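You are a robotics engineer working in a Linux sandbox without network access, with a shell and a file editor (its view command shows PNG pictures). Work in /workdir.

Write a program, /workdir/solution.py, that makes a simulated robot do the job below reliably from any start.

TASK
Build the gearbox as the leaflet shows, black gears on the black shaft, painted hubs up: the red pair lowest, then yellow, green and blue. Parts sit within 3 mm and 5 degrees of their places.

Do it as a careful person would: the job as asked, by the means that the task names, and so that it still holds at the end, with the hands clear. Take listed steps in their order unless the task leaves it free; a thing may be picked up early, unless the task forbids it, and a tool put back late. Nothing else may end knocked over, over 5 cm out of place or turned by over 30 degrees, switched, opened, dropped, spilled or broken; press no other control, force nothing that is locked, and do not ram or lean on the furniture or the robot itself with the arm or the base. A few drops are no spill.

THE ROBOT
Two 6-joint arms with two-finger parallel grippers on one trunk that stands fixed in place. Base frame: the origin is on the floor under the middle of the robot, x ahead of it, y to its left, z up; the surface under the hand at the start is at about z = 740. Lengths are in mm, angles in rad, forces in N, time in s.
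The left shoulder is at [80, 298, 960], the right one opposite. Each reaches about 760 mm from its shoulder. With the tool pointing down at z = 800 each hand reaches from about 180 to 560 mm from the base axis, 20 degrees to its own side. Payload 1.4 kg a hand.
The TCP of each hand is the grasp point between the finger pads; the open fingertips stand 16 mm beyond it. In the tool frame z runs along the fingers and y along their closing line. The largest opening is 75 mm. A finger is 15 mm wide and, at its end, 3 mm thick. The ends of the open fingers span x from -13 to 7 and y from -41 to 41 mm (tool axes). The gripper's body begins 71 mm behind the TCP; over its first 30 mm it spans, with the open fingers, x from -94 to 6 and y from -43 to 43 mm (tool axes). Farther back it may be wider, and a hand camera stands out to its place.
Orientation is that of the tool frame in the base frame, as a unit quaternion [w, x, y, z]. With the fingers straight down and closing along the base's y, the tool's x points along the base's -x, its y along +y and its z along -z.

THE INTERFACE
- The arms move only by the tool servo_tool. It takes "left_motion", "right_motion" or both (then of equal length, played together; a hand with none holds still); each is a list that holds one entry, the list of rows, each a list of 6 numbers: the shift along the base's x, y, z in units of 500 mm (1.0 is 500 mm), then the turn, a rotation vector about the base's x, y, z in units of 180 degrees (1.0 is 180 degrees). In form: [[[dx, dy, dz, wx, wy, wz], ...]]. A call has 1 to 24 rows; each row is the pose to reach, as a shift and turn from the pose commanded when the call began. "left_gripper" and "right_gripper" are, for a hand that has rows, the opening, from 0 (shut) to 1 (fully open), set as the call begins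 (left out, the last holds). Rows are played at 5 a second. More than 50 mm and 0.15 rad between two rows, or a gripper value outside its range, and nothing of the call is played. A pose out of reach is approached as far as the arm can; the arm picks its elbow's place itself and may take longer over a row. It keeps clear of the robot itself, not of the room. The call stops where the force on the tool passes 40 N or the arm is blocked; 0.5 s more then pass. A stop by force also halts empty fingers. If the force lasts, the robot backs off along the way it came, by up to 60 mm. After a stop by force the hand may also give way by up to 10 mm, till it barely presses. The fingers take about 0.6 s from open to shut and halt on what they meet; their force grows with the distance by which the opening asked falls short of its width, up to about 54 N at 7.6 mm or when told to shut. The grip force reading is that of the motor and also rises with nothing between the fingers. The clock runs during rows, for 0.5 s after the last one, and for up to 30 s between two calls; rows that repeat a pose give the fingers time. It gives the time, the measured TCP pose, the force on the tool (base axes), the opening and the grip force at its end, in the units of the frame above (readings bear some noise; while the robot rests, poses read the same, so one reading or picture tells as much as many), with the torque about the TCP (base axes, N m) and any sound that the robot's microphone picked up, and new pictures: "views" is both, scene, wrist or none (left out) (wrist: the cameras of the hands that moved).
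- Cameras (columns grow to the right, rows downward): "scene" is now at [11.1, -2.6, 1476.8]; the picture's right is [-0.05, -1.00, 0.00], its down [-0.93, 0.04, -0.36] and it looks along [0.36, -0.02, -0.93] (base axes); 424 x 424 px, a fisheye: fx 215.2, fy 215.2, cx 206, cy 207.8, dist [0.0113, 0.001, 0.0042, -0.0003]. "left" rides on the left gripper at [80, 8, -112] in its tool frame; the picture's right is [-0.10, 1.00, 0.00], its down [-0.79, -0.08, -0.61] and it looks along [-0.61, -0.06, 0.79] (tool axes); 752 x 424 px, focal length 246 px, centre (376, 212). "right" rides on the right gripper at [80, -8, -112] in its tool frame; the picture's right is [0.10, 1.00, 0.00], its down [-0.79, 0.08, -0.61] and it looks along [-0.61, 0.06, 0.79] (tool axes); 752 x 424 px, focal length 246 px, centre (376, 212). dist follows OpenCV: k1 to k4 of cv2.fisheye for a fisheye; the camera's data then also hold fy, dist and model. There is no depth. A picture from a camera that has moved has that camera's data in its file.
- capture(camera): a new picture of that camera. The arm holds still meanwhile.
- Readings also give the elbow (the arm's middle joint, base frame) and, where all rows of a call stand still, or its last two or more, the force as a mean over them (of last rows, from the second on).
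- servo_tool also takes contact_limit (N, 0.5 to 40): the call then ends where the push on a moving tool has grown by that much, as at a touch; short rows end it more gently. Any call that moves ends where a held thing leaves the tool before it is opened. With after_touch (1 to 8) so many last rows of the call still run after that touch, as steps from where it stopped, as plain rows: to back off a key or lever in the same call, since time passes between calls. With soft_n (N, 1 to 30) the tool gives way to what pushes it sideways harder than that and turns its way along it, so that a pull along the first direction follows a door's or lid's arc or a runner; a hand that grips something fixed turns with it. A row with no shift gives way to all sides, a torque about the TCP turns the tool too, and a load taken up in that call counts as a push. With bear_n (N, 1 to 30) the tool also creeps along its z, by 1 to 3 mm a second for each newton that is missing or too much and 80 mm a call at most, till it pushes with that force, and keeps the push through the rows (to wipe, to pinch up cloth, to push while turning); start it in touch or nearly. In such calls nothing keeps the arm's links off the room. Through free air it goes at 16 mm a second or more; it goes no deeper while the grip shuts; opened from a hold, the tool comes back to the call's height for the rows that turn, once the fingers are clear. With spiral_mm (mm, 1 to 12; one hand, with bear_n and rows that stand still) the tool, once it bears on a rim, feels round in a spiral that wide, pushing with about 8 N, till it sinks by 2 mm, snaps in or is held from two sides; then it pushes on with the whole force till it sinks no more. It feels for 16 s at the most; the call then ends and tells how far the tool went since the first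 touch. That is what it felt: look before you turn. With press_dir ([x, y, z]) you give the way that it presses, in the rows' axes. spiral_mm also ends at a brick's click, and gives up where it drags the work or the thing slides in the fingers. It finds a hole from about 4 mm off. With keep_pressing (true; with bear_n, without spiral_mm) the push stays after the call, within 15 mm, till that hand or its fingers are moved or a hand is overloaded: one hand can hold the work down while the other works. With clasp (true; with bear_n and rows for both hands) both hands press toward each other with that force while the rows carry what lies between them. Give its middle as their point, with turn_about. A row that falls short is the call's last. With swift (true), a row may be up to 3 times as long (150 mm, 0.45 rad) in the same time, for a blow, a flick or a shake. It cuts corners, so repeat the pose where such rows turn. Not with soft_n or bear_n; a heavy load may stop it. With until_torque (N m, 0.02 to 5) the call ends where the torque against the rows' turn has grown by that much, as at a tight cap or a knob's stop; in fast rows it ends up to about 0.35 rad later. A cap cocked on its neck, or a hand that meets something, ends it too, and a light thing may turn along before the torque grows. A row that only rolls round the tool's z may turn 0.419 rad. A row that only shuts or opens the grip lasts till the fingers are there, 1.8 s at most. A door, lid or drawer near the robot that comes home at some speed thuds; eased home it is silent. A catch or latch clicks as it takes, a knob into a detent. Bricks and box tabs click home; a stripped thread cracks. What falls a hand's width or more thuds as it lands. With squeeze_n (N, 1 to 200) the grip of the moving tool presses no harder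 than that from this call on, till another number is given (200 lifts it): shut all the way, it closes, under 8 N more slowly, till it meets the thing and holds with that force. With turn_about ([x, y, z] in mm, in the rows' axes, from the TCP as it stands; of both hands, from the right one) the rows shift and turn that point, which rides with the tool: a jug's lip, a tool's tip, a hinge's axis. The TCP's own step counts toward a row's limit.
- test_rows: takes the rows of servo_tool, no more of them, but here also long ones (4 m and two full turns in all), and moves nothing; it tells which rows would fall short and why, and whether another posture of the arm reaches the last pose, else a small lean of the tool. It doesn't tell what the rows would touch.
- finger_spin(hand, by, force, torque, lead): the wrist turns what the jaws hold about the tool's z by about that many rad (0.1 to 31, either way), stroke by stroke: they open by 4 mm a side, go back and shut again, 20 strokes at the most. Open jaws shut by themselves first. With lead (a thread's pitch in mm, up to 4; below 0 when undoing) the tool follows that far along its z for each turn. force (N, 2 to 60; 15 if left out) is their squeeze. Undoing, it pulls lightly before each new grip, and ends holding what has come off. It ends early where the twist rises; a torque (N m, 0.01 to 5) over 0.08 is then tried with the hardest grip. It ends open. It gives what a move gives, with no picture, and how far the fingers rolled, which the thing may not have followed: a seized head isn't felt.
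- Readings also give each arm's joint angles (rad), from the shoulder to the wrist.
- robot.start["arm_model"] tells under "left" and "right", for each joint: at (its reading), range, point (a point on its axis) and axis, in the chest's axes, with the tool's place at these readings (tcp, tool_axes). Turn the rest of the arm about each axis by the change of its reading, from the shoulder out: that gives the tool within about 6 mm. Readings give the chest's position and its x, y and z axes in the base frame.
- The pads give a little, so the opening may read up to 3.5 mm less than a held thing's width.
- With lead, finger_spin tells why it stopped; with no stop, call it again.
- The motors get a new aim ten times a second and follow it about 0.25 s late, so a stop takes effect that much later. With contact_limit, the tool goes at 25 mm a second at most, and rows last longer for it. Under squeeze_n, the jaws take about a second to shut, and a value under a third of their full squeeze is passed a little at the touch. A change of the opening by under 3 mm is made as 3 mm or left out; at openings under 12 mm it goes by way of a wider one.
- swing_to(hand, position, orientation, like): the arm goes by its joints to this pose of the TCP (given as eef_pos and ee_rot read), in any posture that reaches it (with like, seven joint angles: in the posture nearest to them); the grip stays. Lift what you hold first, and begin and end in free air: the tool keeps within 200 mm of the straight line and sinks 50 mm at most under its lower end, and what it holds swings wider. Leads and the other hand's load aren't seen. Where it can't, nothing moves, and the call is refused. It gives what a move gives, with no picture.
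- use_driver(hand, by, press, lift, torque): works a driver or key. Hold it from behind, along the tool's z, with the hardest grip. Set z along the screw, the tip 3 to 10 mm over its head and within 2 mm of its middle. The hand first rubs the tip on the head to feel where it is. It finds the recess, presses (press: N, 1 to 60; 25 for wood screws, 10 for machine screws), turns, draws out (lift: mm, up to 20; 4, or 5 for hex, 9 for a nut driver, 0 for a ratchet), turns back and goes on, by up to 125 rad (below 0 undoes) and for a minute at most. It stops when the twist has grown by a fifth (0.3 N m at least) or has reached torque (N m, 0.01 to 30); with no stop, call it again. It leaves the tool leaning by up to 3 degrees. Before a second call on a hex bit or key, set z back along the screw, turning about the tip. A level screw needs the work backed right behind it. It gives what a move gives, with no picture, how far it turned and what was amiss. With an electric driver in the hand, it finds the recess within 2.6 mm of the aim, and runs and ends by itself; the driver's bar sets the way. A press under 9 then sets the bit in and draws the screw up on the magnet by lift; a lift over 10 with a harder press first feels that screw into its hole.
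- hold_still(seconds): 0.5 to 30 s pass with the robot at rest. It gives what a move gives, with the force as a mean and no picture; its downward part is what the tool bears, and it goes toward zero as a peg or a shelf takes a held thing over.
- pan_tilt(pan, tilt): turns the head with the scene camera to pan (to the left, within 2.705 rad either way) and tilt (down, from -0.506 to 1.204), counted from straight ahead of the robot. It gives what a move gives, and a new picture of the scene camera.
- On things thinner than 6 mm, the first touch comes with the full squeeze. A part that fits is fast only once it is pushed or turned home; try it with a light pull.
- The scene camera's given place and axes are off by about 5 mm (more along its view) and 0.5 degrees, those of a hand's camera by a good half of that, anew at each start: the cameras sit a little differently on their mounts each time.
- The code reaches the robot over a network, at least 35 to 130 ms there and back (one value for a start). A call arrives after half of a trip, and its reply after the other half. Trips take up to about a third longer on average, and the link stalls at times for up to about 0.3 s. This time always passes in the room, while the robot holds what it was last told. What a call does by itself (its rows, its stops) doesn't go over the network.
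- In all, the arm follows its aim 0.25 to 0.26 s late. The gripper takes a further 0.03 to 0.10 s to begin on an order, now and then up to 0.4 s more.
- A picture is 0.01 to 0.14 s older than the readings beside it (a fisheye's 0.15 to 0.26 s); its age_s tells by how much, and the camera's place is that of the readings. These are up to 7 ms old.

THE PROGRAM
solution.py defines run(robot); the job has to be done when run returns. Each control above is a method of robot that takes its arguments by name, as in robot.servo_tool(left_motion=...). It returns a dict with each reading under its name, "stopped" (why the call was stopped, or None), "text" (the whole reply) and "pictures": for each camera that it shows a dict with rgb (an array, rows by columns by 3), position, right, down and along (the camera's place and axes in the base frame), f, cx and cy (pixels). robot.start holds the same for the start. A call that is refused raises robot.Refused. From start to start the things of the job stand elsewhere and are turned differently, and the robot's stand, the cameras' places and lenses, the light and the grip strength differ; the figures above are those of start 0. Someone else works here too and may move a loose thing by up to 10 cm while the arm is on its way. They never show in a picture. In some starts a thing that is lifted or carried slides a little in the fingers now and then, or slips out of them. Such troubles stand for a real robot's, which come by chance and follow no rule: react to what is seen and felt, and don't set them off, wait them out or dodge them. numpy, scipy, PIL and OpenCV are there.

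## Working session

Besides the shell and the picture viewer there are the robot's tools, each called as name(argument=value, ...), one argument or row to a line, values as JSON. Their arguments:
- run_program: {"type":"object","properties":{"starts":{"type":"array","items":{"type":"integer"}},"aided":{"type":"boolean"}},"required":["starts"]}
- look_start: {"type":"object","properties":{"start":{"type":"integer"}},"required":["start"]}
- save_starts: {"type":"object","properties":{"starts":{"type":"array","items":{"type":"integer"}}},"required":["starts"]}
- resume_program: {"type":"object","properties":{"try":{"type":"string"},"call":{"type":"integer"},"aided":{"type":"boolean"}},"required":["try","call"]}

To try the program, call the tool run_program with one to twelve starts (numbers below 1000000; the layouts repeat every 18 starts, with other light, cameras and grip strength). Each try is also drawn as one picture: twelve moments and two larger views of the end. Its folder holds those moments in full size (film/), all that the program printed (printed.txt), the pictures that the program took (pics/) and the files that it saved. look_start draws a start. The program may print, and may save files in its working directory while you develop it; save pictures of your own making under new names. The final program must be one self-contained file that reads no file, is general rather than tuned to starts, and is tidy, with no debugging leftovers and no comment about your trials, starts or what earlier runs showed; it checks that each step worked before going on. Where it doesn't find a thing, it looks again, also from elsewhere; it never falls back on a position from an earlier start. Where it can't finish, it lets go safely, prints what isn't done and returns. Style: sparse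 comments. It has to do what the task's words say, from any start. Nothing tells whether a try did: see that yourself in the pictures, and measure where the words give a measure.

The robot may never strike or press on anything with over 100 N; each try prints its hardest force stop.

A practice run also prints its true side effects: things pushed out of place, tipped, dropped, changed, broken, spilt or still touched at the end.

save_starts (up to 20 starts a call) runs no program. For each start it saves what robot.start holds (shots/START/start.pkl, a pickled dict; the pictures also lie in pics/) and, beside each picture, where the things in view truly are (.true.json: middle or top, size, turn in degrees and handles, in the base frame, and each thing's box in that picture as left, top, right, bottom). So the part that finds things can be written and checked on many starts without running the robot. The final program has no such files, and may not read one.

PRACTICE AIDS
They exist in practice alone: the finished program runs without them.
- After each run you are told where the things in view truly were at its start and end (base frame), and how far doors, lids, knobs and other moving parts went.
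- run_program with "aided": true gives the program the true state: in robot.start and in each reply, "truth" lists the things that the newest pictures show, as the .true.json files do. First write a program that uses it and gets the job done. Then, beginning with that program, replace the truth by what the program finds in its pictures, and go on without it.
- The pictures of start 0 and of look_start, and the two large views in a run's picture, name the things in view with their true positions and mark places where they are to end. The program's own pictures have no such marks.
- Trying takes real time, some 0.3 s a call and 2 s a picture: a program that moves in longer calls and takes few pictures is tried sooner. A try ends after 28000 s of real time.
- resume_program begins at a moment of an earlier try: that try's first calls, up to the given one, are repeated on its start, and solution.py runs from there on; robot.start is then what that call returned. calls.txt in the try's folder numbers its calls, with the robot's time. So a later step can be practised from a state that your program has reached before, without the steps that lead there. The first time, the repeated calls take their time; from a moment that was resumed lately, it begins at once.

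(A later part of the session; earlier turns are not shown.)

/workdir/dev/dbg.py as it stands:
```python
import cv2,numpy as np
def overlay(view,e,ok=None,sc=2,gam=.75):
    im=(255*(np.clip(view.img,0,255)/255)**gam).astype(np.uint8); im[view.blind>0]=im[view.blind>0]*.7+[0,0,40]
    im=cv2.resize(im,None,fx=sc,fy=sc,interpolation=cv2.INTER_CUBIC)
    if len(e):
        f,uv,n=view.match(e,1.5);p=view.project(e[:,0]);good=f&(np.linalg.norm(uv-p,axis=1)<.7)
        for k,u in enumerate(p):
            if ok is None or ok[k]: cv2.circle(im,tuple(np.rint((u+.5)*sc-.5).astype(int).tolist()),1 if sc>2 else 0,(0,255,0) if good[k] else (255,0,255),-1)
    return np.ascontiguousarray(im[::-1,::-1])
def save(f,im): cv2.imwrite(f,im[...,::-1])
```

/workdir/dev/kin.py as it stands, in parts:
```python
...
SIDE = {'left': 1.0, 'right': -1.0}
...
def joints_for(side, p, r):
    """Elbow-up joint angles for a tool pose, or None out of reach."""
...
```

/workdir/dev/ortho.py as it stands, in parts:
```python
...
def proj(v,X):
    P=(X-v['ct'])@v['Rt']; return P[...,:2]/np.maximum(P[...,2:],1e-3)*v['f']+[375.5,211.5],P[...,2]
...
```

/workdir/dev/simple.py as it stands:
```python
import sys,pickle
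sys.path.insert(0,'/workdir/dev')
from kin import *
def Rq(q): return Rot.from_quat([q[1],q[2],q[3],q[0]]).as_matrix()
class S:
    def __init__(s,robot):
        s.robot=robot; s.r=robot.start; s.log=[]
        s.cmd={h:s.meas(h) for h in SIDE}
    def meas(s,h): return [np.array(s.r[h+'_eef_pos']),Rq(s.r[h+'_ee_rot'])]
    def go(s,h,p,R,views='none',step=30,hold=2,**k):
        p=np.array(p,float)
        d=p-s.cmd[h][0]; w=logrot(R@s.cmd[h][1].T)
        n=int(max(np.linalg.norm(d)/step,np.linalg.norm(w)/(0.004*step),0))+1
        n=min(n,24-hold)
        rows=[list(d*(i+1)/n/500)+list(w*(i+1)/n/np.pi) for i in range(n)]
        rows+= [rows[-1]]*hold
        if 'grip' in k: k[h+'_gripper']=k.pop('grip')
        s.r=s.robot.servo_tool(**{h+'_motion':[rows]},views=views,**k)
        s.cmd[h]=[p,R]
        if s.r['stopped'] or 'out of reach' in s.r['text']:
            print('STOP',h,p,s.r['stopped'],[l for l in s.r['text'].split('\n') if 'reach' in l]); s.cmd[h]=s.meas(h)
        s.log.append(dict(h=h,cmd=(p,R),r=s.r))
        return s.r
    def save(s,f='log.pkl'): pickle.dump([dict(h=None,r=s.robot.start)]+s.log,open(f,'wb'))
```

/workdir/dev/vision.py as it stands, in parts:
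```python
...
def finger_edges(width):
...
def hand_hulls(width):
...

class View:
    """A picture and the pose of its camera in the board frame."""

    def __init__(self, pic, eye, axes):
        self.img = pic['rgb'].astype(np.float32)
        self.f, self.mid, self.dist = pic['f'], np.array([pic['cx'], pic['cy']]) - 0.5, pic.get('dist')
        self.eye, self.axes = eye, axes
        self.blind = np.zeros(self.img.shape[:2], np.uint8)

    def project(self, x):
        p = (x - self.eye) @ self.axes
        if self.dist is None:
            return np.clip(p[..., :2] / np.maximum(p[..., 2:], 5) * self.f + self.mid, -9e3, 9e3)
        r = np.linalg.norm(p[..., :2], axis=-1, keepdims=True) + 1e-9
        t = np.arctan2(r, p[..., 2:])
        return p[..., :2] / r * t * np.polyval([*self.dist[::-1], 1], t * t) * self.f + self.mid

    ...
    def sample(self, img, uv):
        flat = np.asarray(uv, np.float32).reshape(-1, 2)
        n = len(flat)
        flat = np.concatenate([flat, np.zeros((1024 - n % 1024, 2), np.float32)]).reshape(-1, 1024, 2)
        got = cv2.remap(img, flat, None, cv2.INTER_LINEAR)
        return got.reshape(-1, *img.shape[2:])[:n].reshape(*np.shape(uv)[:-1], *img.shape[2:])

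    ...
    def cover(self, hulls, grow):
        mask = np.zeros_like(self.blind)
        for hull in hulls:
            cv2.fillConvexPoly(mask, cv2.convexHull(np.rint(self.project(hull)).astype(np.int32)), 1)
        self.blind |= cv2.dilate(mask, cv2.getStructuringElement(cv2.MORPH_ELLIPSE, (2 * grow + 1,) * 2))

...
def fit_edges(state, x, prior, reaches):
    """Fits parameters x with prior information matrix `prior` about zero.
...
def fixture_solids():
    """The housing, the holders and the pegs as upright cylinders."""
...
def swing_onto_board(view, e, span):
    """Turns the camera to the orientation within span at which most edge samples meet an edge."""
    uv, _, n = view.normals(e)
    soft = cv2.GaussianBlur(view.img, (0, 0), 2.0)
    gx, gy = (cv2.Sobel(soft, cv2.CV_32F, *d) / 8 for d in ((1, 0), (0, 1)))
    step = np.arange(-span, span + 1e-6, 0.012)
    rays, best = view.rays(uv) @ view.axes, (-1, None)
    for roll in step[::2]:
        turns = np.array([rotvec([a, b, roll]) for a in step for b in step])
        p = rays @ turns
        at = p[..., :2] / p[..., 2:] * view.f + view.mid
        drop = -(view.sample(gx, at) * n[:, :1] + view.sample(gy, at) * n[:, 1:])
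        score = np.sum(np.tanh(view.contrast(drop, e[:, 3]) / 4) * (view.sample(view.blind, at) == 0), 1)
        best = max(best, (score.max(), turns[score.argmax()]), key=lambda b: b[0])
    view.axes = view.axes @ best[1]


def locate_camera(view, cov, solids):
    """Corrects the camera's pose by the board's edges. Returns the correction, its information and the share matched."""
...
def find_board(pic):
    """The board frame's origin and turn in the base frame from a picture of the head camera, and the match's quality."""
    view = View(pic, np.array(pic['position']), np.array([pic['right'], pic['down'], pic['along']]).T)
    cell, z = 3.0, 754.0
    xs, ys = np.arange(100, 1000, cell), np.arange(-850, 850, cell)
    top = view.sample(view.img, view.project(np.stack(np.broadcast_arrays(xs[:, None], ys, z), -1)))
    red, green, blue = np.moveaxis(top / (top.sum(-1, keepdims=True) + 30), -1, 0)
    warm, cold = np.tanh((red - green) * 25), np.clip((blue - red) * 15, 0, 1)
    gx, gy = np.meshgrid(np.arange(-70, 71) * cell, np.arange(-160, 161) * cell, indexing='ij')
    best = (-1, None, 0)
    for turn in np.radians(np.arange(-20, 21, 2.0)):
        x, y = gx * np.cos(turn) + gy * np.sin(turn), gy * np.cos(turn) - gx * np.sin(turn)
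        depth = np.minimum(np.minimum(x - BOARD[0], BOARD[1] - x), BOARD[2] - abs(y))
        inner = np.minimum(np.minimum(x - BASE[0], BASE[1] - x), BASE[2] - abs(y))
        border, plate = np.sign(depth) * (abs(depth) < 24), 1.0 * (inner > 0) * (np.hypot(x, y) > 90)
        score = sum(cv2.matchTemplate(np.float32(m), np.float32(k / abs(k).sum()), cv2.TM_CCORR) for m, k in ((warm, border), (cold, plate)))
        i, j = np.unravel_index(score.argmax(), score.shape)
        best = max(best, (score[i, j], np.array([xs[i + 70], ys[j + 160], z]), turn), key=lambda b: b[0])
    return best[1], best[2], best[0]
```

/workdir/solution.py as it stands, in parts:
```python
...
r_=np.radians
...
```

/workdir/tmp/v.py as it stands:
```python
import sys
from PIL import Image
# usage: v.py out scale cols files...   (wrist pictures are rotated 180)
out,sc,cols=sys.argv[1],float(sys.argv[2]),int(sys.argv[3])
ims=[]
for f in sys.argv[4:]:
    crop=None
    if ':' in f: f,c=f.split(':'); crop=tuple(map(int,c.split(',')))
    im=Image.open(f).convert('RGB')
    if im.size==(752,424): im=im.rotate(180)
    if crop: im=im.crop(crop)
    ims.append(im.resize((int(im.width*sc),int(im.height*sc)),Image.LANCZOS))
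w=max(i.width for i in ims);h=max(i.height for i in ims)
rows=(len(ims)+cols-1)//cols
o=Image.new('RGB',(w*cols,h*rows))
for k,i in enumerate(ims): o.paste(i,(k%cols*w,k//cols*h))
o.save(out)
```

View /workdir/tmp/a.png

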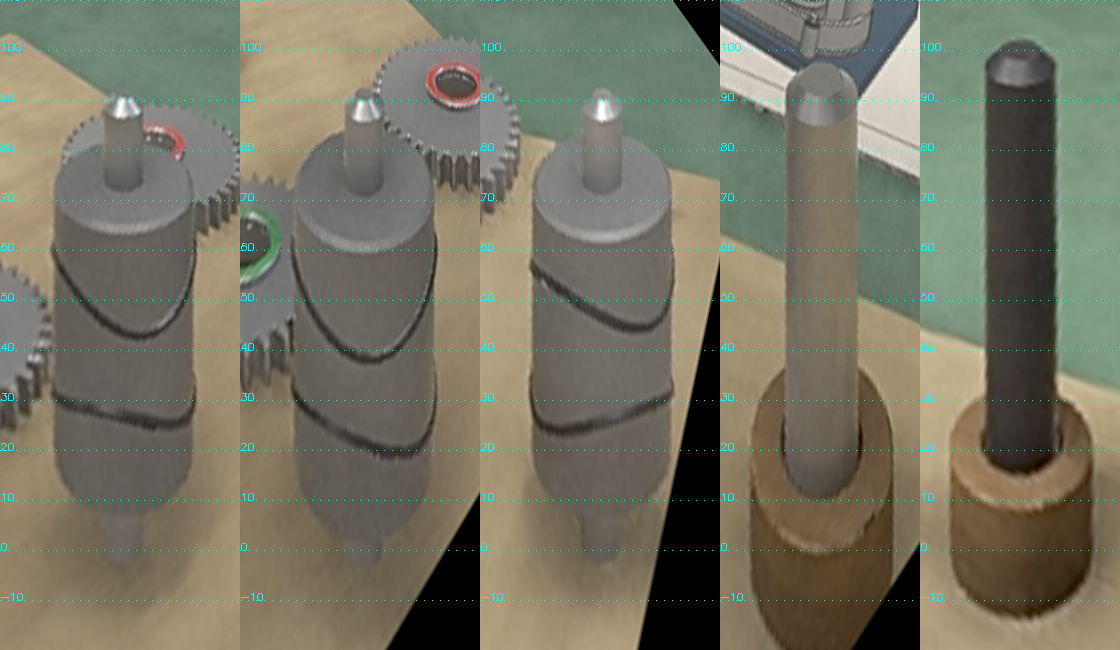

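```bash
cd /workdir; python3 tmp/v.py tmp/a.png 1 1 runs/004_start0/pics/006_left.png runs/004_start0/pics/023_left.png; python3 - <<'E'
import sys,pickle; sys.path.insert(0,'/workdir/dev')
from arm import *
np.set_printoptions(suppress=True,precision=2,linewidth=160)
log=pickle.load(open('runs/004_start0/log.pkl','rb'))
for l in log[1:12]:
    h=l['h'];q=np.delete(l['r'][h+'_joint angles'],2);qa=joints_for(SIDE[h],*l['cmd'])
    print(l['cmd'][0].round(),np.degrees(qa-q))
print(log[3]['r']['text']); print(log[3]['r'].keys())
E
```

```text
[339.  45. 965.] [-0.26 -0.12  0.3  -0.49  0.5  -0.45]
[448. 155. 946.] [ 0.01 -0.13  0.43  0.3  -0.59 -0.58]
[426.  97. 986.] [-0.13 -0.16  0.34  0.29  0.49  0.46]
[382. 142. 991.] [-0.03 -0.26 -0.04 -0.27  0.49  0.93]
[390. 189. 950.] [ 0.13 -0.12 -0.11 -0.23  0.41  0.64]
[429.  68. 966.] [ 0.32  0.17  0.03  0.37 -0.35  0.46]
[387. 347. 979.] [-0.23  0.19 -0.17 -0.23 -0.73 -0.69]
[448. 117. 999.] [ 0.16  0.39 -0.    0.02  0.47 -0.02]
[486. 271. 991.] [-0.19 -0.19 -0.08 -0.37 -0.59  0.4 ]
[383. 141. 974.] [-0.15  0.26 -0.17  0.39  0.29  0.39]
[369. 261. 924.] [ 0.14 -0.07  0.04 -0.82  0.55  0.55]
clock: 6.5
left_eef_pos: [426.8, 93.6, 986.3]
left_ee_rot: [0.103, 0.488, 0.865, -0.059]
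left_force: [-2.4, 0.4, -1.5]
left_mean force: [-1.83, 0.63, -0.46]
left_moment: [-0.04, -0.02, -0.06]
left_gripper_width: 75.0
left_finger_force: 0.0
left_joint angles: [0.515, 0.564, 0.0, 1.058, 1.312, 1.454, -0.499]
left_elbow: [199.9, 221.0, 1182.9]
right_eef_pos: [296.2, -399.8, 977.5]
right_ee_rot: [-0.006, 0.004, 1.0, -0.002]
right_force: [0.9, -0.8, -0.5]
right_mean force: [0.43, 0.14, 0.47]
right_moment: [0.01, -0.03, 0.02]
right_gripper_width: 75.0
right_finger_force: 0.1
right_joint angles: [-0.339, 0.105, 0.0, 1.728, 1.319, 1.578, -0.33]
right_elbow: [104.9, -316.1, 1222.9]
left joints allow a turn about the tool's z of: [1.571, -2.618]
chest position: [-0.1, -0.1, 960.1]
chest axes: [[1.0, 0.0, 0.0], [0.0, 1.0, 0.0], [0.0, 0.0, 1.0]]
head pan, tilt: [-0.045, 1.201]
dict_keys(['stopped', 'text', 'clock', 'left_eef_pos', 'left_ee_rot', 'left_force', 'left_mean force', 'left_moment', 'left_gripper_width', 'left_finger_force', 'left_joint angles', 'left_elbow', 'right_eef_pos', 'right_ee_rot', 'right_force', 'right_mean force', 'right_moment', 'right_gripper_width', 'right_finger_force', 'right_joint angles', 'right_elbow', "left joints allow a turn about the tool's z of", 'chest position', 'chest axes', 'head pan, tilt', 'truth', 'pictures'])Traceback (most recent call last):
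  File "/workdir/tmp/v.py", line 9, in <module>
    im=Image.open(f).convert('RGB')
       ~~~~~~~~~~^^^
    fp = builtins.open(filename, "rb")
FileNotFoundError: [Errno 2] No such file or directory: 'runs/004_start0/pics/023_left.png'
```

View /workdir/tmp/a.png

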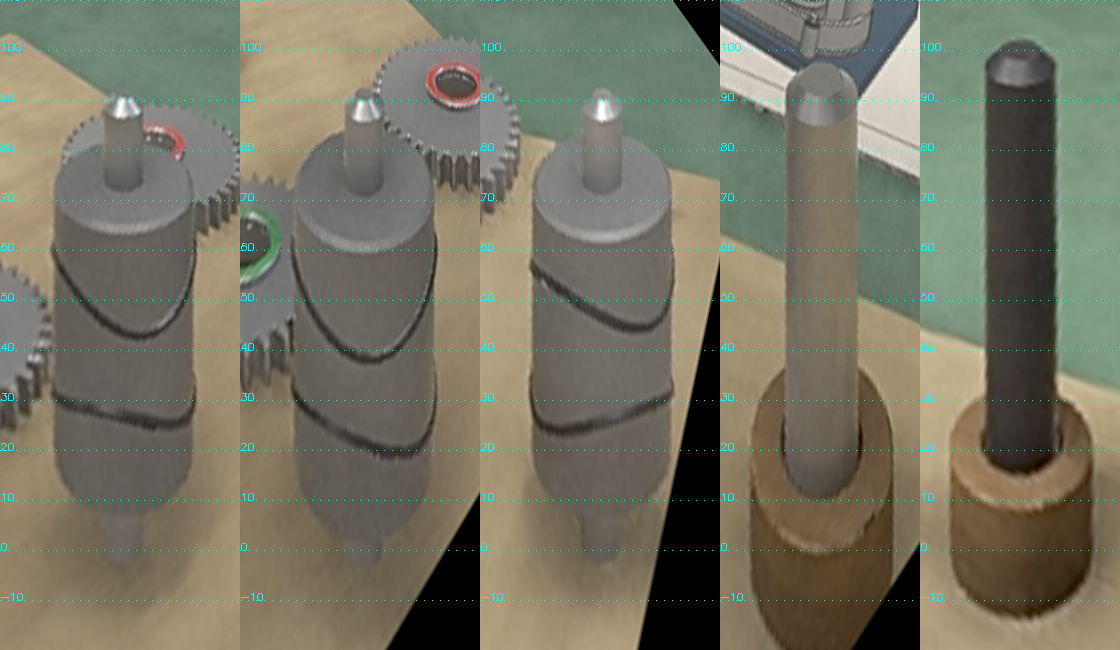

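```bash
cd /workdir; ls runs/004_start0/pics/*left.png | sed -n '6p;22p' | xargs python3 tmp/v.py tmp/a.png 1 1
```

```text
(no output)
```

View /workdir/tmp/a.png

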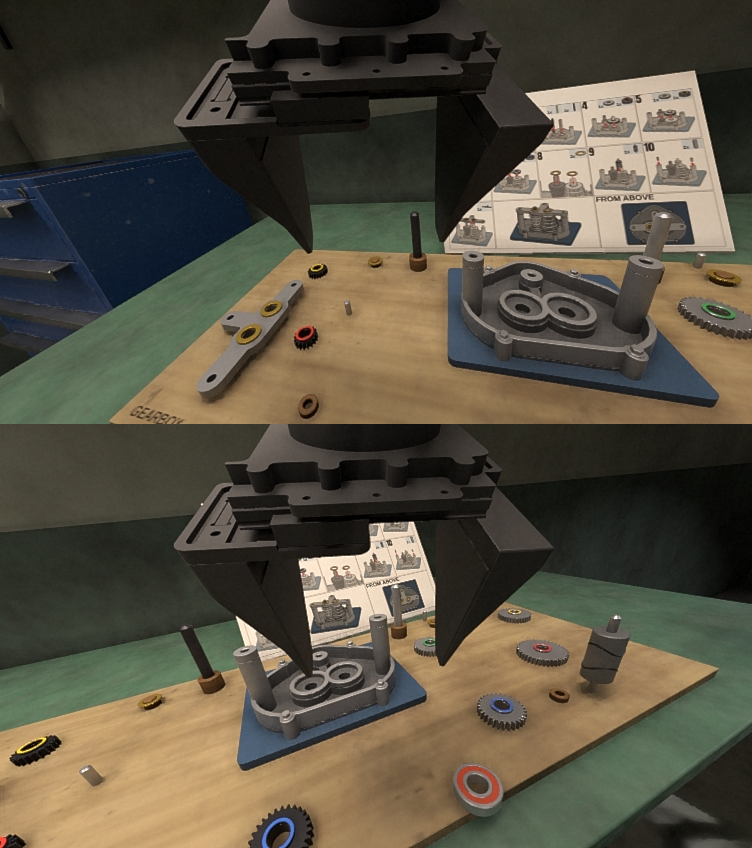

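```bash
cd /workdir; python3 - <<'E'
import json,glob
names=set()
for s in range(18):
    T={}
    for f in glob.glob(f'shots/{s}/pics/*.true.json'):
        for t in json.load(open(f))['things']: T[t['name']]=t;names.add(t['name'])
    o=T.get('main shaft',{}).get('centre')
    print(s,o,[(k,t['centre'],t['size'],t['yaw'],t['tilt']) for k,t in T.items() if 'leaf' in k or 'instr' in k or 'card' in k])
print(names)
E
cat > tmp/o4.py <<'E'
import sys,pickle; sys.path.insert(0,'dev')
from arm import *
from dbg import *
ims=[]
for s in range(18):
    d=pickle.load(open(f'shots/{s}/start.pkl','rb'));pic=d['pictures']['scene'];o,t,q=find_board(pic)
    view = View(pic, np.array(pic['position']), np.array([pic['right'], pic['down'], pic['along']]).T)
    xs,ys=np.arange(520,-260,-4.),np.arange(560,-560,-4.)
    ims.append(view.sample(view.img,view.project(o+np.stack(np.broadcast_arrays(xs[:,None],ys,0.),-1))).astype(np.uint8))
save('tmp/a.png',np.vstack([np.hstack(ims[i:i+4]) for i in range(0,16,4)]))
E
python3 tmp/o4.py
```

```text
0 [624.0, 210.0, 804.0] []
1 [624.0, 60.0, 804.0] []
2 [624.0, 160.0, 804.0] []
3 [624.0, 210.0, 804.0] []
4 [674.0, 160.0, 804.0] []
5 [624.0, 110.0, 804.0] []
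6 [624.0, 210.0, 804.0] []
7 [624.0, 110.0, 804.0] []
8 [624.0, 210.0, 804.0] []
9 [624.0, 110.0, 804.0] []
10 [624.0, 10.0, 804.0] []
11 [624.0, 110.0, 804.0] []
12 [624.0, 60.0, 804.0] []
13 [624.0, 60.0, 804.0] []
14 [624.0, 160.0, 804.0] []
15 [624.0, 160.0, 804.0] []
16 [624.0, 110.0, 804.0] []
17 [624.0, 210.0, 804.0] []
{'main shaft', 'thrust washer', 'largest silver gear', 'shift drum', 'gearbox board', 'largest black gear', 'smallest black gear', 'output shaft', 'small black gear', 'ball bearing', 'large silver gear', 'dowel pin', 'end plate', 'large black gear', 'smallest silver gear', 'small silver gear'}
```

View /workdir/tmp/a.png

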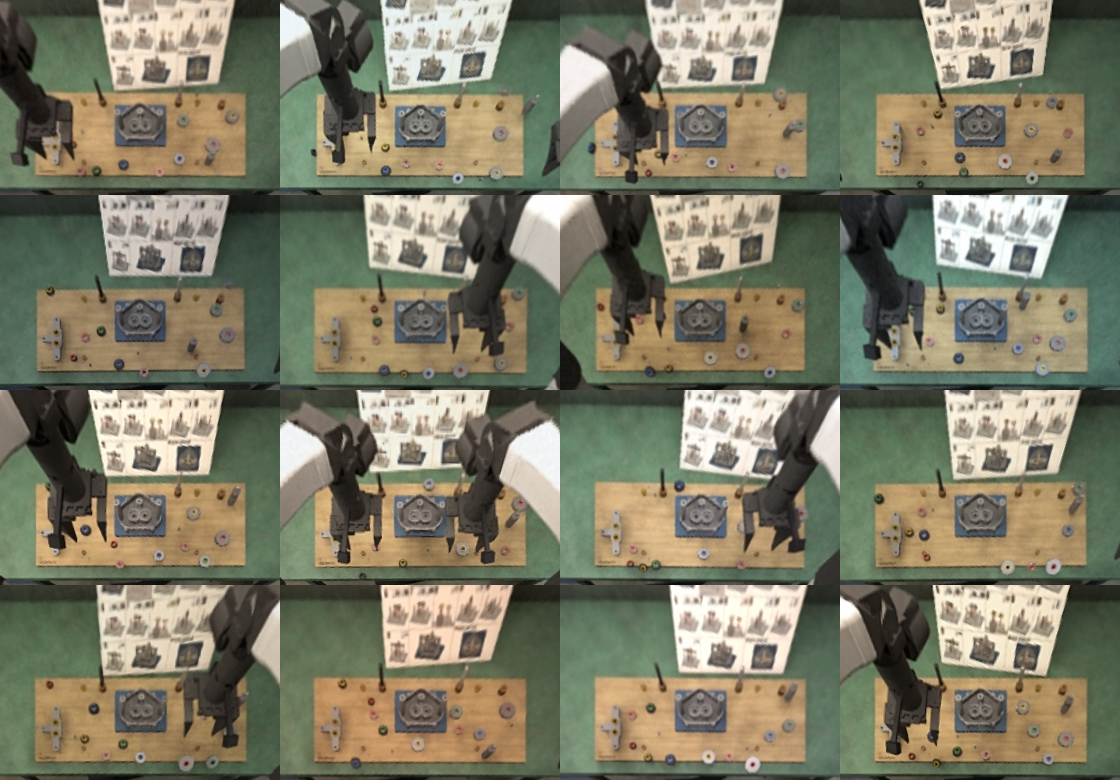

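```bash
cd /workdir; cat > tmp/o5.py <<'E'
import sys; sys.path.insert(0,'dev')
from ortho import *
from scipy.optimize import minimize
D=pickle.load(open('runs/004_start0/sfm3.pkl','rb'))
G=[cv2.GaussianBlur(v['rgb'].astype(np.float32).mean(2),(0,0),2) for v in D['V']]
def cost(p):
    y,z=np.meshgrid(np.arange(-130,130,4.),np.arange(10,170,4.))
    X=np.stack([519+p[0]+p[1]*z+p[2]*y,20+y,754+z],-1);st=[]
    for v,g in zip(D['V'],G):
        u,d=proj(v,X);u=u.astype(np.float32);m=(cv2.remap(1-D['masks'][v['h']],u,None,0)>0)&(d>0)
        if m.mean()>.5:
            a=cv2.remap(g,u,None,1);a=(a-a[m].mean())/a[m].std();a[~m]=np.nan;st.append(a)
    return np.nanmean(np.abs(st-np.nanmedian(st,0)))
import warnings;warnings.simplefilter('ignore')
b=min((cost([x,s,.04]),x,s) for x in(165,180,195) for s in(.1,.25,.4,.55,.7));print(b)
r=minimize(cost,[b[1],b[2],.04],method='Nelder-Mead',options=dict(maxfev=120));print(r.x,r.fun)
E
python3 tmp/o5.py
```

```text
(np.float32(0.20740364), 180, 0.55)
[1.83265516e+02 5.65825178e-01 3.93908381e-02] 0.1920144259929657
```

```bash
cd /workdir; mkdir -p old && cp dev/kin.py dev/arm.py dev/vision.py old/; cat > dev/kin.py <<'E'
import numpy as np
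from scipy.spatial.transform import Rotation as Rot

SIDE = {'left': 1.0, 'right': -1.0}
Q_HOME = np.array([0, 0, np.pi / 2, np.pi / 2, np.pi / 2, 0])
Q_LOW = np.array([-2.583, -1.536, 0.035, -1.536, 0.035, -2.059])
Q_HIGH = np.array([3.019, 2.059, 3.054, 1.536, 3.107, 2.059])
DOWN = np.diag([-1.0, 1.0, -1.0])
AHEAD, LEFT, UP = np.eye(3)


def rotvec(w):
    w = np.asarray(w, float)
    return Rot.from_rotvec(w.reshape(-1, 3)).as_matrix().reshape(*w.shape, 3)


def about(axis, angle):
    return rotvec(np.multiply.outer(angle, axis))


def logrot(m):
    return Rot.from_matrix(m).as_rotvec()


def unit(v):
    return np.asarray(v, float) / (np.linalg.norm(v, axis=-1, keepdims=True) + 1e-12)


def tool_rot(yaw, pitch):
    return about(UP, yaw) @ about(-LEFT, pitch) @ DOWN


def pose(p, r=np.eye(3)):
    """A 4 x 4 pose, or a stack of them."""
    m = np.zeros((*np.broadcast_shapes(np.shape(p)[:-1], np.shape(r)[:-2]), 4, 4))
    m[..., :3, :3], m[..., :3, 3], m[..., 3, 3] = r, p, 1
    return m


def inverse(m):
    return np.linalg.inv(m)


def carry(m, x):
    """Points x (n by 3) moved by a pose or by each of a stack of poses."""
    return x @ np.swapaxes(m[..., :3, :3], -1, -2) + m[..., None, :3, 3]


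def shifted(m, by):
    return pose(by) @ m


def pose_gap(a, b):
    return np.r_[a[:3, 3] - b[:3, 3], logrot(a[:3, :3] @ b[:3, :3].T)]


def nudged(m, x):
    return pose(m[:3, 3] + x[:3], rotvec(x[3:]) @ m[:3, :3])


def chain(side, q):
    """The tool's pose in the base frame at joint angles q (one set or a stack)."""
    q = np.asarray(q) - Q_HOME
    y = 300 * side
    points = [[60, y, 920], [80, y, 960], [80, y, 1224], [325, y, 1284], [364.5, y, 1210], [325, y, 1174.7]]
    m = pose([281, y, 1043.7], DOWN)
    for j, axis in reversed(list(enumerate([-side * UP, LEFT, LEFT, LEFT, side * AHEAD, side * UP]))):
        r = about(axis, q[..., j])
        m = pose(points[j] - r @ np.array(points[j]), r) @ m
    return m


def joints_for(side, m):
    """Elbow-up joint angles for tool poses; out of reach, those of the stretched arm."""
    mirror = np.array([1, side, 1])
    p, r = m[..., :3, 3] * mirror, m[..., :3, :3] * mirror * mirror[:, None]
    w = p - 44 * r[..., 0] - 166.3 * r[..., 2] - [60, 300, 960]
    turn = np.arctan2(w[..., 1], w[..., 0])
    r = about(UP, -turn) @ r
    q5 = np.arcsin(np.clip(r[..., 1, 2], -1, 1))
    lean = np.arctan2(-r[..., 0, 2], -r[..., 2, 2])
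    roll = about(AHEAD, -q5) @ about(LEFT, -lean) @ r @ DOWN
    u, v = np.hypot(w[..., 0], w[..., 1]) - 20 + 74 * np.sin(lean), w[..., 2] + 74 * np.cos(lean)
    d, fore = np.hypot(u, v), np.hypot(245, 60)
    q2 = np.arctan2(u, v) - np.arccos(np.clip((264 ** 2 + d * d - fore ** 2) / (2 * 264 * d), -1, 1))
    q3 = np.arccos(np.clip((d * d - 264 ** 2 - fore ** 2) / (2 * 264 * fore), -1, 1)) + np.arctan2(60, 245)
    return np.stack([-turn, q2, q3, lean - q2 - q3 + np.pi, q5 + np.pi / 2, np.arctan2(roll[..., 1, 0], roll[..., 0, 0])], -1)


def joint_room(q):
    """How far (rad) joint angles lie inside their ranges; the elbow counts as stretched at 0.4."""
    return np.minimum(np.minimum(q - Q_LOW, Q_HIGH - q).min(-1), (q[..., 2] - 0.4) / 2)
E
cat > dev/arm.py <<'E'
import numpy as np
from kin import *
from vision import *

# Unknowns of an arm: joint offsets, sag of joints 2 to 4, pose of the arm's foot, pose of the hand on the wrist.
ERROR_SPREAD = np.r_[np.radians([0.8, 0.8, 0.8, 2.5, 2, 2]), np.radians([0.12, 0.15, 0.5]), 12, 12, 8, np.radians([0.6, 0.6, 1.5]),
                     2, 2, 2, np.radians([1, 1, 1])]
PLAY = np.diag(np.r_[0.5, 0.5, 0.5, np.radians([0.12] * 3)] ** 2)
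DEAD_BAND = np.radians([0.08, 0.2, 0.1, 0.45, 0.5, 0.5])
FULL_OPENING = 75.0


class Failed(Exception):
    """A step did not work; the caller looks again and retries."""


def read_pose(reply, name):
    return pose(reply[name + '_eef_pos'], Rot.from_quat(np.roll(reply[name + '_ee_rot'], -1)).as_matrix())


def sag(q, give):
    """How far gravity bends the joints that carry the arm."""
    fore = q[..., 1] + q[..., 2] - np.pi / 2
    lean = fore + q[..., 3] - np.pi / 2
    wrist = 178 * np.cos(lean) - (999 + 459 * np.sin(q[..., 4])) * np.sin(lean)
    elbow = wrist + 18 * (245 * np.cos(fore) + 60 * np.sin(fore))
    shoulder = elbow + 28.5 * 264 * np.sin(q[..., 1])
    load = np.stack([shoulder, elbow, wrist], -1) / 1000 - [6, 4, 0.3]
    return (load * give) @ np.eye(6)[1:4]


class Arm:
    """An arm that is moved in the board frame and learns its own errors from its camera."""

    def __init__(self, robot, name, reply):
        self.robot, self.name, self.side = robot, name, SIDE[name]
        self.board = np.eye(4)
        self.err, self.cov = np.zeros(len(ERROR_SPREAD)), np.diag(ERROR_SPREAD ** 2)
        self.nudge = np.zeros(6)
        self.read(reply)
        self.aim, self.drift, self.sure = self.q.copy(), np.zeros(6), 0.0
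        self.mount = inverse(read_pose(reply, name)) @ camera_pose(reply['pictures'][name])

    def read(self, reply):
        """Takes the joint angles from all readings together, as each is rounded."""
        self.reply = reply
        q = np.delete(reply[self.name + '_joint angles'], 2)
        here = chain(self.side, q)
        jac = np.array([pose_gap(m, here) for m in chain(self.side, q + 1e-5 * np.eye(6))]).T / 1e-5
        weight = 1 / np.r_[[0.1] * 3, [0.0008] * 3, [0.001] * 6]
        gap = np.r_[pose_gap(read_pose(reply, self.name), here), np.zeros(6)]
        self.q = q + np.linalg.lstsq(np.r_[jac, np.eye(6)] * weight[:, None], gap * weight, rcond=None)[0]
        self.width = reply[self.name + '_gripper_width']

    def frames(self, err):
        pivot = np.array([450, 150 * self.side, 800])
        foot = pose(pivot + err[9:12], rotvec(err[12:15])) @ pose(-pivot)
        return inverse(self.board) @ foot, pose(err[15:18], rotvec(err[18:21]))

    def model(self, q, err):
        foot, wrist = self.frames(err)
        return foot @ chain(self.side, q + err[:6] + sag(q, err[6:9])) @ wrist

    def hand(self, q=None):
        """The hand's true pose at joint readings q."""
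        m = self.model(self.q if q is None else q, self.err)
        return pose(m[..., :3, 3] + self.nudge[:3], rotvec(self.nudge[3:]) @ m[..., :3, :3])

    def joints(self, m):
        """The joint readings at which the hand truly has these poses."""
        foot, wrist = self.frames(self.err)
        m = pose(m[..., :3, 3] - self.nudge[:3], rotvec(-self.nudge[3:]) @ m[..., :3, :3])
        q = joints_for(self.side, inverse(foot) @ m @ inverse(wrist)) - self.err[:6]
        return q - sag(q - sag(q, self.err[6:9]), self.err[6:9])

    def room(self, m):
        return joint_room(self.joints(m))

    def within_reach(self, m):
        """The pose, drawn toward the shoulder as far as the arm needs."""
        inward = unit((carry(inverse(self.board), np.array([[60, 300 * self.side, 0]]))[0] - m[:3, 3]) * [1, 1, 0])
        tries = shifted(m, np.arange(0, 200, 2.0)[:, None] * inward)
        return tries[np.argmax(np.minimum(self.room(tries), 0.02))]

    def send(self, aims, opening=None, **options):
        start = chain(self.side, self.aim)
        rows = [(pose_gap(m, start) / np.repeat([500, np.pi], 3)).tolist() for m in chain(self.side, np.array(aims))]
        if opening is not None:
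            options[self.name + '_gripper'] = float(np.clip(opening / FULL_OPENING, 0, 1))
        self.read(self.robot.servo_tool(**{self.name + '_motion': [rows]}, **options))
        stopped = self.reply['stopped'] or ('out of reach' in self.reply['text'] and 'out of reach')
        self.aim = np.array(aims[-1])
        if stopped or 'bear_n' in options:
            self.aim, self.sure = self.q.copy(), 0.0
        return stopped

    def follow(self, path, step=30.0, rest=2, opening=None, views='none', free=True, **options):
        """Moves along a path of joint readings in even rows, leading each joint by its friction."""
        path = np.array([self.q, *path])
        poses = chain(self.side, path)
        gaps = np.array([pose_gap(a, b) for a, b in zip(poses[1:], poses)])
        length = np.r_[0, np.cumsum(np.maximum(np.linalg.norm(gaps[:, :3], axis=1), 280 * np.linalg.norm(gaps[:, 3:], axis=1)) + 1e-6)]
        count = int(length[-1] / step) + 1
        shares = np.arange(1, count + 1) / count if count < 4 else np.r_[0.4, 1.1 + np.arange(count - 1), count - 0.3, count] / count
        rows = np.array([np.interp(np.minimum(shares, 1) * length[-1], length, column) for column in path.T]).T
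        lead, lag, aims = np.clip(self.aim - self.q - self.drift, -DEAD_BAND, DEAD_BAND), self.q.copy(), []
        for q in rows:
            moves = np.abs(q - lag) > 0.25 * DEAD_BAND
            lead, lag = np.where(moves, np.sign(q - lag) * DEAD_BAND, lead), np.where(moves, q, lag)
            aims.append(lag + lead + self.drift)
        aims += aims[-1:] * rest
        for chunk in np.array_split(np.array(aims), (len(aims) + 21) // 22, axis=0):
            last = np.array_equal(chunk[-1], aims[-1])
            stopped = self.send(chunk, opening, views=views if last else 'none', **options)
            opening = None
            if stopped:
                return stopped
        if free:
            self.drift += (1 - self.sure) * (lag - self.q)
            self.sure = min(self.sure + 0.35, 0.7)
        return None

    def line(self, goal, **options):
        """Moves the hand straight to a pose."""
        here = self.hand()
        gap = pose_gap(goal, here)
        count = int(np.linalg.norm(gap[:3]) / 8 + np.linalg.norm(gap[3:]) / 0.05) + 1
        way = [nudged(here, gap * (k + 1) / count) for k in range(count)]
        return self.follow([self.joints(m if self.room(m) > -0.04 else self.within_reach(m)) for m in way], **options)

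    def settle(self, goal, point, tolerance, tries=5):
        """Corrects until a point of the hand is at its goal; the wrist's coarse joints stay still once they are near."""
        point = np.array([point], float)
        for _ in range(tries):
            here = self.hand()
            miss = (carry(goal, point) - carry(here, point))[0]
            turn = np.linalg.norm(pose_gap(goal, here)[3:])
            if np.linalg.norm(miss * [1, 1, 0.6]) < tolerance and turn < 0.02:
                break
            q = self.joints(goal)
            if turn < 0.02:
                jac = (carry(self.hand(self.q + 1e-4 * np.eye(6)[:3]), point)[:, 0] - carry(here, point)).T / 1e-4
                q = self.q + np.r_[np.linalg.solve(jac.T @ jac + 30 * np.eye(3), jac.T @ miss), 0, 0, 0]
            if self.follow([q]):
                raise Failed('the hand was stopped')
        return np.linalg.norm((carry(goal, point) - carry(self.hand(), point))[0] * [1, 1, 0.6])

    def grip(self, opening, rows=4, **options):
        return self.send([self.aim] * rows, opening, **options)

    def fit_mount(self, shots):
        """Finds the camera's true place on the hand from the outlines of the open fingers."""
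        views = [(View(pic, self.mount), finger_edges(width)) for pic, width in shots]

        def state(x):
            for view, _ in views:
                view.place(nudged(self.mount, x))
            return [(view, e, lambda e=e: np.ones(len(e), bool)) for view, e in views]

        x, _, share = fit_edges(state, np.zeros(6), np.diag(1 / np.r_[3, 2, 3.5, [0.004] * 3] ** 2), (14, 10, 6, 4, 2, 1.5))
        self.mount = nudged(self.mount, x)
        return share

    def make_view(self, pic, solids):
        """Places a picture in the board frame, and learns from it how the arm errs."""
        guess = self.model(self.q, self.err) @ self.mount
        view = View(pic, self.mount)
        view.cover(hand_hulls(self.width), 2)
        view.place(guess)
        jac = np.array([pose_gap(self.model(self.q, self.err + 0.01 * d) @ self.mount, guess) / 0.01 / d.sum()
                        for d in np.diag(ERROR_SPREAD)]).T
        cov = jac @ self.cov @ jac.T + PLAY
        view.surprise, info, view.share = locate_camera(view, cov, solids)
        if view.share > 0.45:
            gain = self.cov @ jac.T @ np.linalg.inv(cov)
            self.err = self.err + gain @ view.surprise
            self.cov = self.cov - gain @ (cov - np.linalg.inv(np.linalg.inv(cov) + info)) @ gain.T
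        else:
            view.place(guess)
        view.hand = pose(view.eye, view.axes) @ inverse(self.mount)
        self.nudge = pose_gap(view.hand, self.model(self.q, self.err))
        return view
E
python3 - <<'E'
import re
s=open('dev/vision.py').read()
s=s.replace('''class View:
    """A picture and the pose of its camera in the board frame."""

    def __init__(self, pic, eye, axes):''','''def camera_pose(pic):
    return pose(pic['position'], Rot.from_matrix(np.array([pic['right'], pic['down'], pic['along']]).T).as_matrix())


class View:
    """A picture and the pose of its camera in the board frame."""

    def __init__(self, pic, camera):''')
s=s.replace('''        self.eye, self.axes = eye, axes
        self.blind = np.zeros(self.img.shape[:2], np.uint8)
''','''        self.blind = np.zeros(self.img.shape[:2], np.uint8)
        self.place(camera)

    def place(self, camera):
        self.eye, self.axes = camera[:3, 3], camera[:3, :3]
''')
s=s.replace("turns = np.array([rotvec([a, b, roll]) for a in step for b in step])","turns = rotvec([[a, b, roll] for a in step for b in step])")
s=s.replace("view = View(pic, np.array(pic['position']), np.array([pic['right'], pic['down'], pic['along']]).T)","view = View(pic, camera_pose(pic))")
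s=s.replace("return best[1], best[2], best[0]","return pose(best[1], about(UP, best[2])), best[0]").replace("The board frame's origin and turn in the base frame from","The board's pose in the base frame from")
open('dev/vision.py','w').write(s)
E
mkdir -p olddev; cp old/kin.py olddev/; mv dev/meas.py dev/ortho.py dev/sfm.py dev/simple.py olddev/; sed -i 's#/workdir/dev#/workdir/olddev#' olddev/*.py
cat > tmp/t1.py <<'E'
import sys,pickle,time; sys.path.insert(0,'dev')
from arm import *
from dbg import *
np.set_printoptions(suppress=True,precision=2,linewidth=160)
for run in('runs/004_start0','runs/004_start10'):
  log=pickle.load(open(run+'/log.pkl','rb'));B,q=find_board(log[0]['r']['pictures']['scene'])
  for h in SIDE:
    a=Arm(None,h,log[0]['r']);a.board=B;m0=a.mount
    L=[l['r'] for l in log if h in l['r'].get('pictures',{})]
    print(h,a.fit_mount([(r['pictures'][h],75) for r in L[:3]]),(a.mount-m0)[:3,3]);S=[]
    for k,r in enumerate(L[1:]):
        a.read(r);t0=time.time();v=a.make_view(r['pictures'][h],fixture_solids());S.append(np.r_[v.surprise[:3],np.degrees(v.surprise[3:]),v.share])
        if k<2: print(S[-1],round(time.time()-t0,2),np.degrees(a.joints(a.hand())-a.q)*100)
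    S=np.array(S);print('rms',np.sqrt((S[5:]**2).mean(0)),S[:,6].min());print(a.err/ERROR_SPREAD)
E
python3 tmp/t1.py
```

```text
left 0.9264705882352942 [-2.04  0.26  0.19]
[ 2.81  7.51  0.97  3.94  1.8  -0.18  0.88] 1.23 [-0.  0.  0.  0.  0. -0.]
[ 1.42 -0.44  1.58 -0.29  0.37  0.09  0.9 ] 0.1 [-0. -0. -0. -0.  0. -0.]
rms [0.46 0.52 0.46 0.13 0.07 0.16 0.91] 0.8402061855670103
[ 0.03  1.12 -0.39  1.55  0.41 -0.06  0.07  0.28  0.05  1.1   0.1  -0.01  0.26 -1.76 -0.19  0.02 -0.15 -1.02 -0.04  0.23  0.05]
right 0.9313725490196079 [ 0.6   0.75 -3.  ]
[-5.01  7.99 -4.3   0.25 -2.48 -1.02  0.86] 1.17 [ 0. -0.  0. -0.  0.  0.]
[ 0.42  0.04  2.71 -0.37  0.95 -0.44  0.89] 0.08 [-0.  0.  0. -0.  0. -0.]
rms [0.53 0.53 0.4  0.06 0.09 0.15 0.9 ] 0.8569636135508155
[ 0.31  0.57 -0.17 -0.29  0.87  0.64  0.11  0.84  0.23 -0.38  0.34  0.37 -0.13 -1.12  0.15  0.28 -0.1  -0.7  -0.16  0.31  0.52]
left 0.8774509803921569 [ 2.3  -0.01 -2.27]
[11.71 15.39 -0.2   1.34  0.8  -1.21  0.88] 1.09 [ 0.  0.  0. -0.  0.  0.]
[ 0.07 -1.19  0.24 -0.08  0.93  0.13  0.97] 0.1 [-0. -0. -0. -0.  0. -0.]
rms [0.63 0.67 0.4  0.11 0.09 0.18 0.89] 0.7726798748696558
[-0.51  1.02  0.08  0.34 -0.52 -0.71  0.07  0.34 -0.06  0.99  0.95  0.64  0.21 -1.17  0.03  0.6   0.23 -0.32 -0.05  0.53  0.25]
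right 0.9264705882352942 [-0.24  1.33 -0.3 ]
[18.27 13.74  1.6  -2.03  5.78  2.66  0.94] 1.16 [-0.  0. -0. -0.  0. -0.]
[-0.33  1.71 -0.46 -0.39  0.41 -0.05  0.9 ] 0.1 [-0.  0. -0.  0.  0. -0.]
rms [0.57 0.79 0.41 0.12 0.08 0.14 0.88] 0.06825938566552901
[ 0.04  0.5  -0.39  2.71  0.66 -0.82  0.32  0.52  1.05  2.75  1.28 -0.25 -0.55 -1.47  0.47  0.64 -0.06  0.92 -0.09  0.4  -0.56]
```

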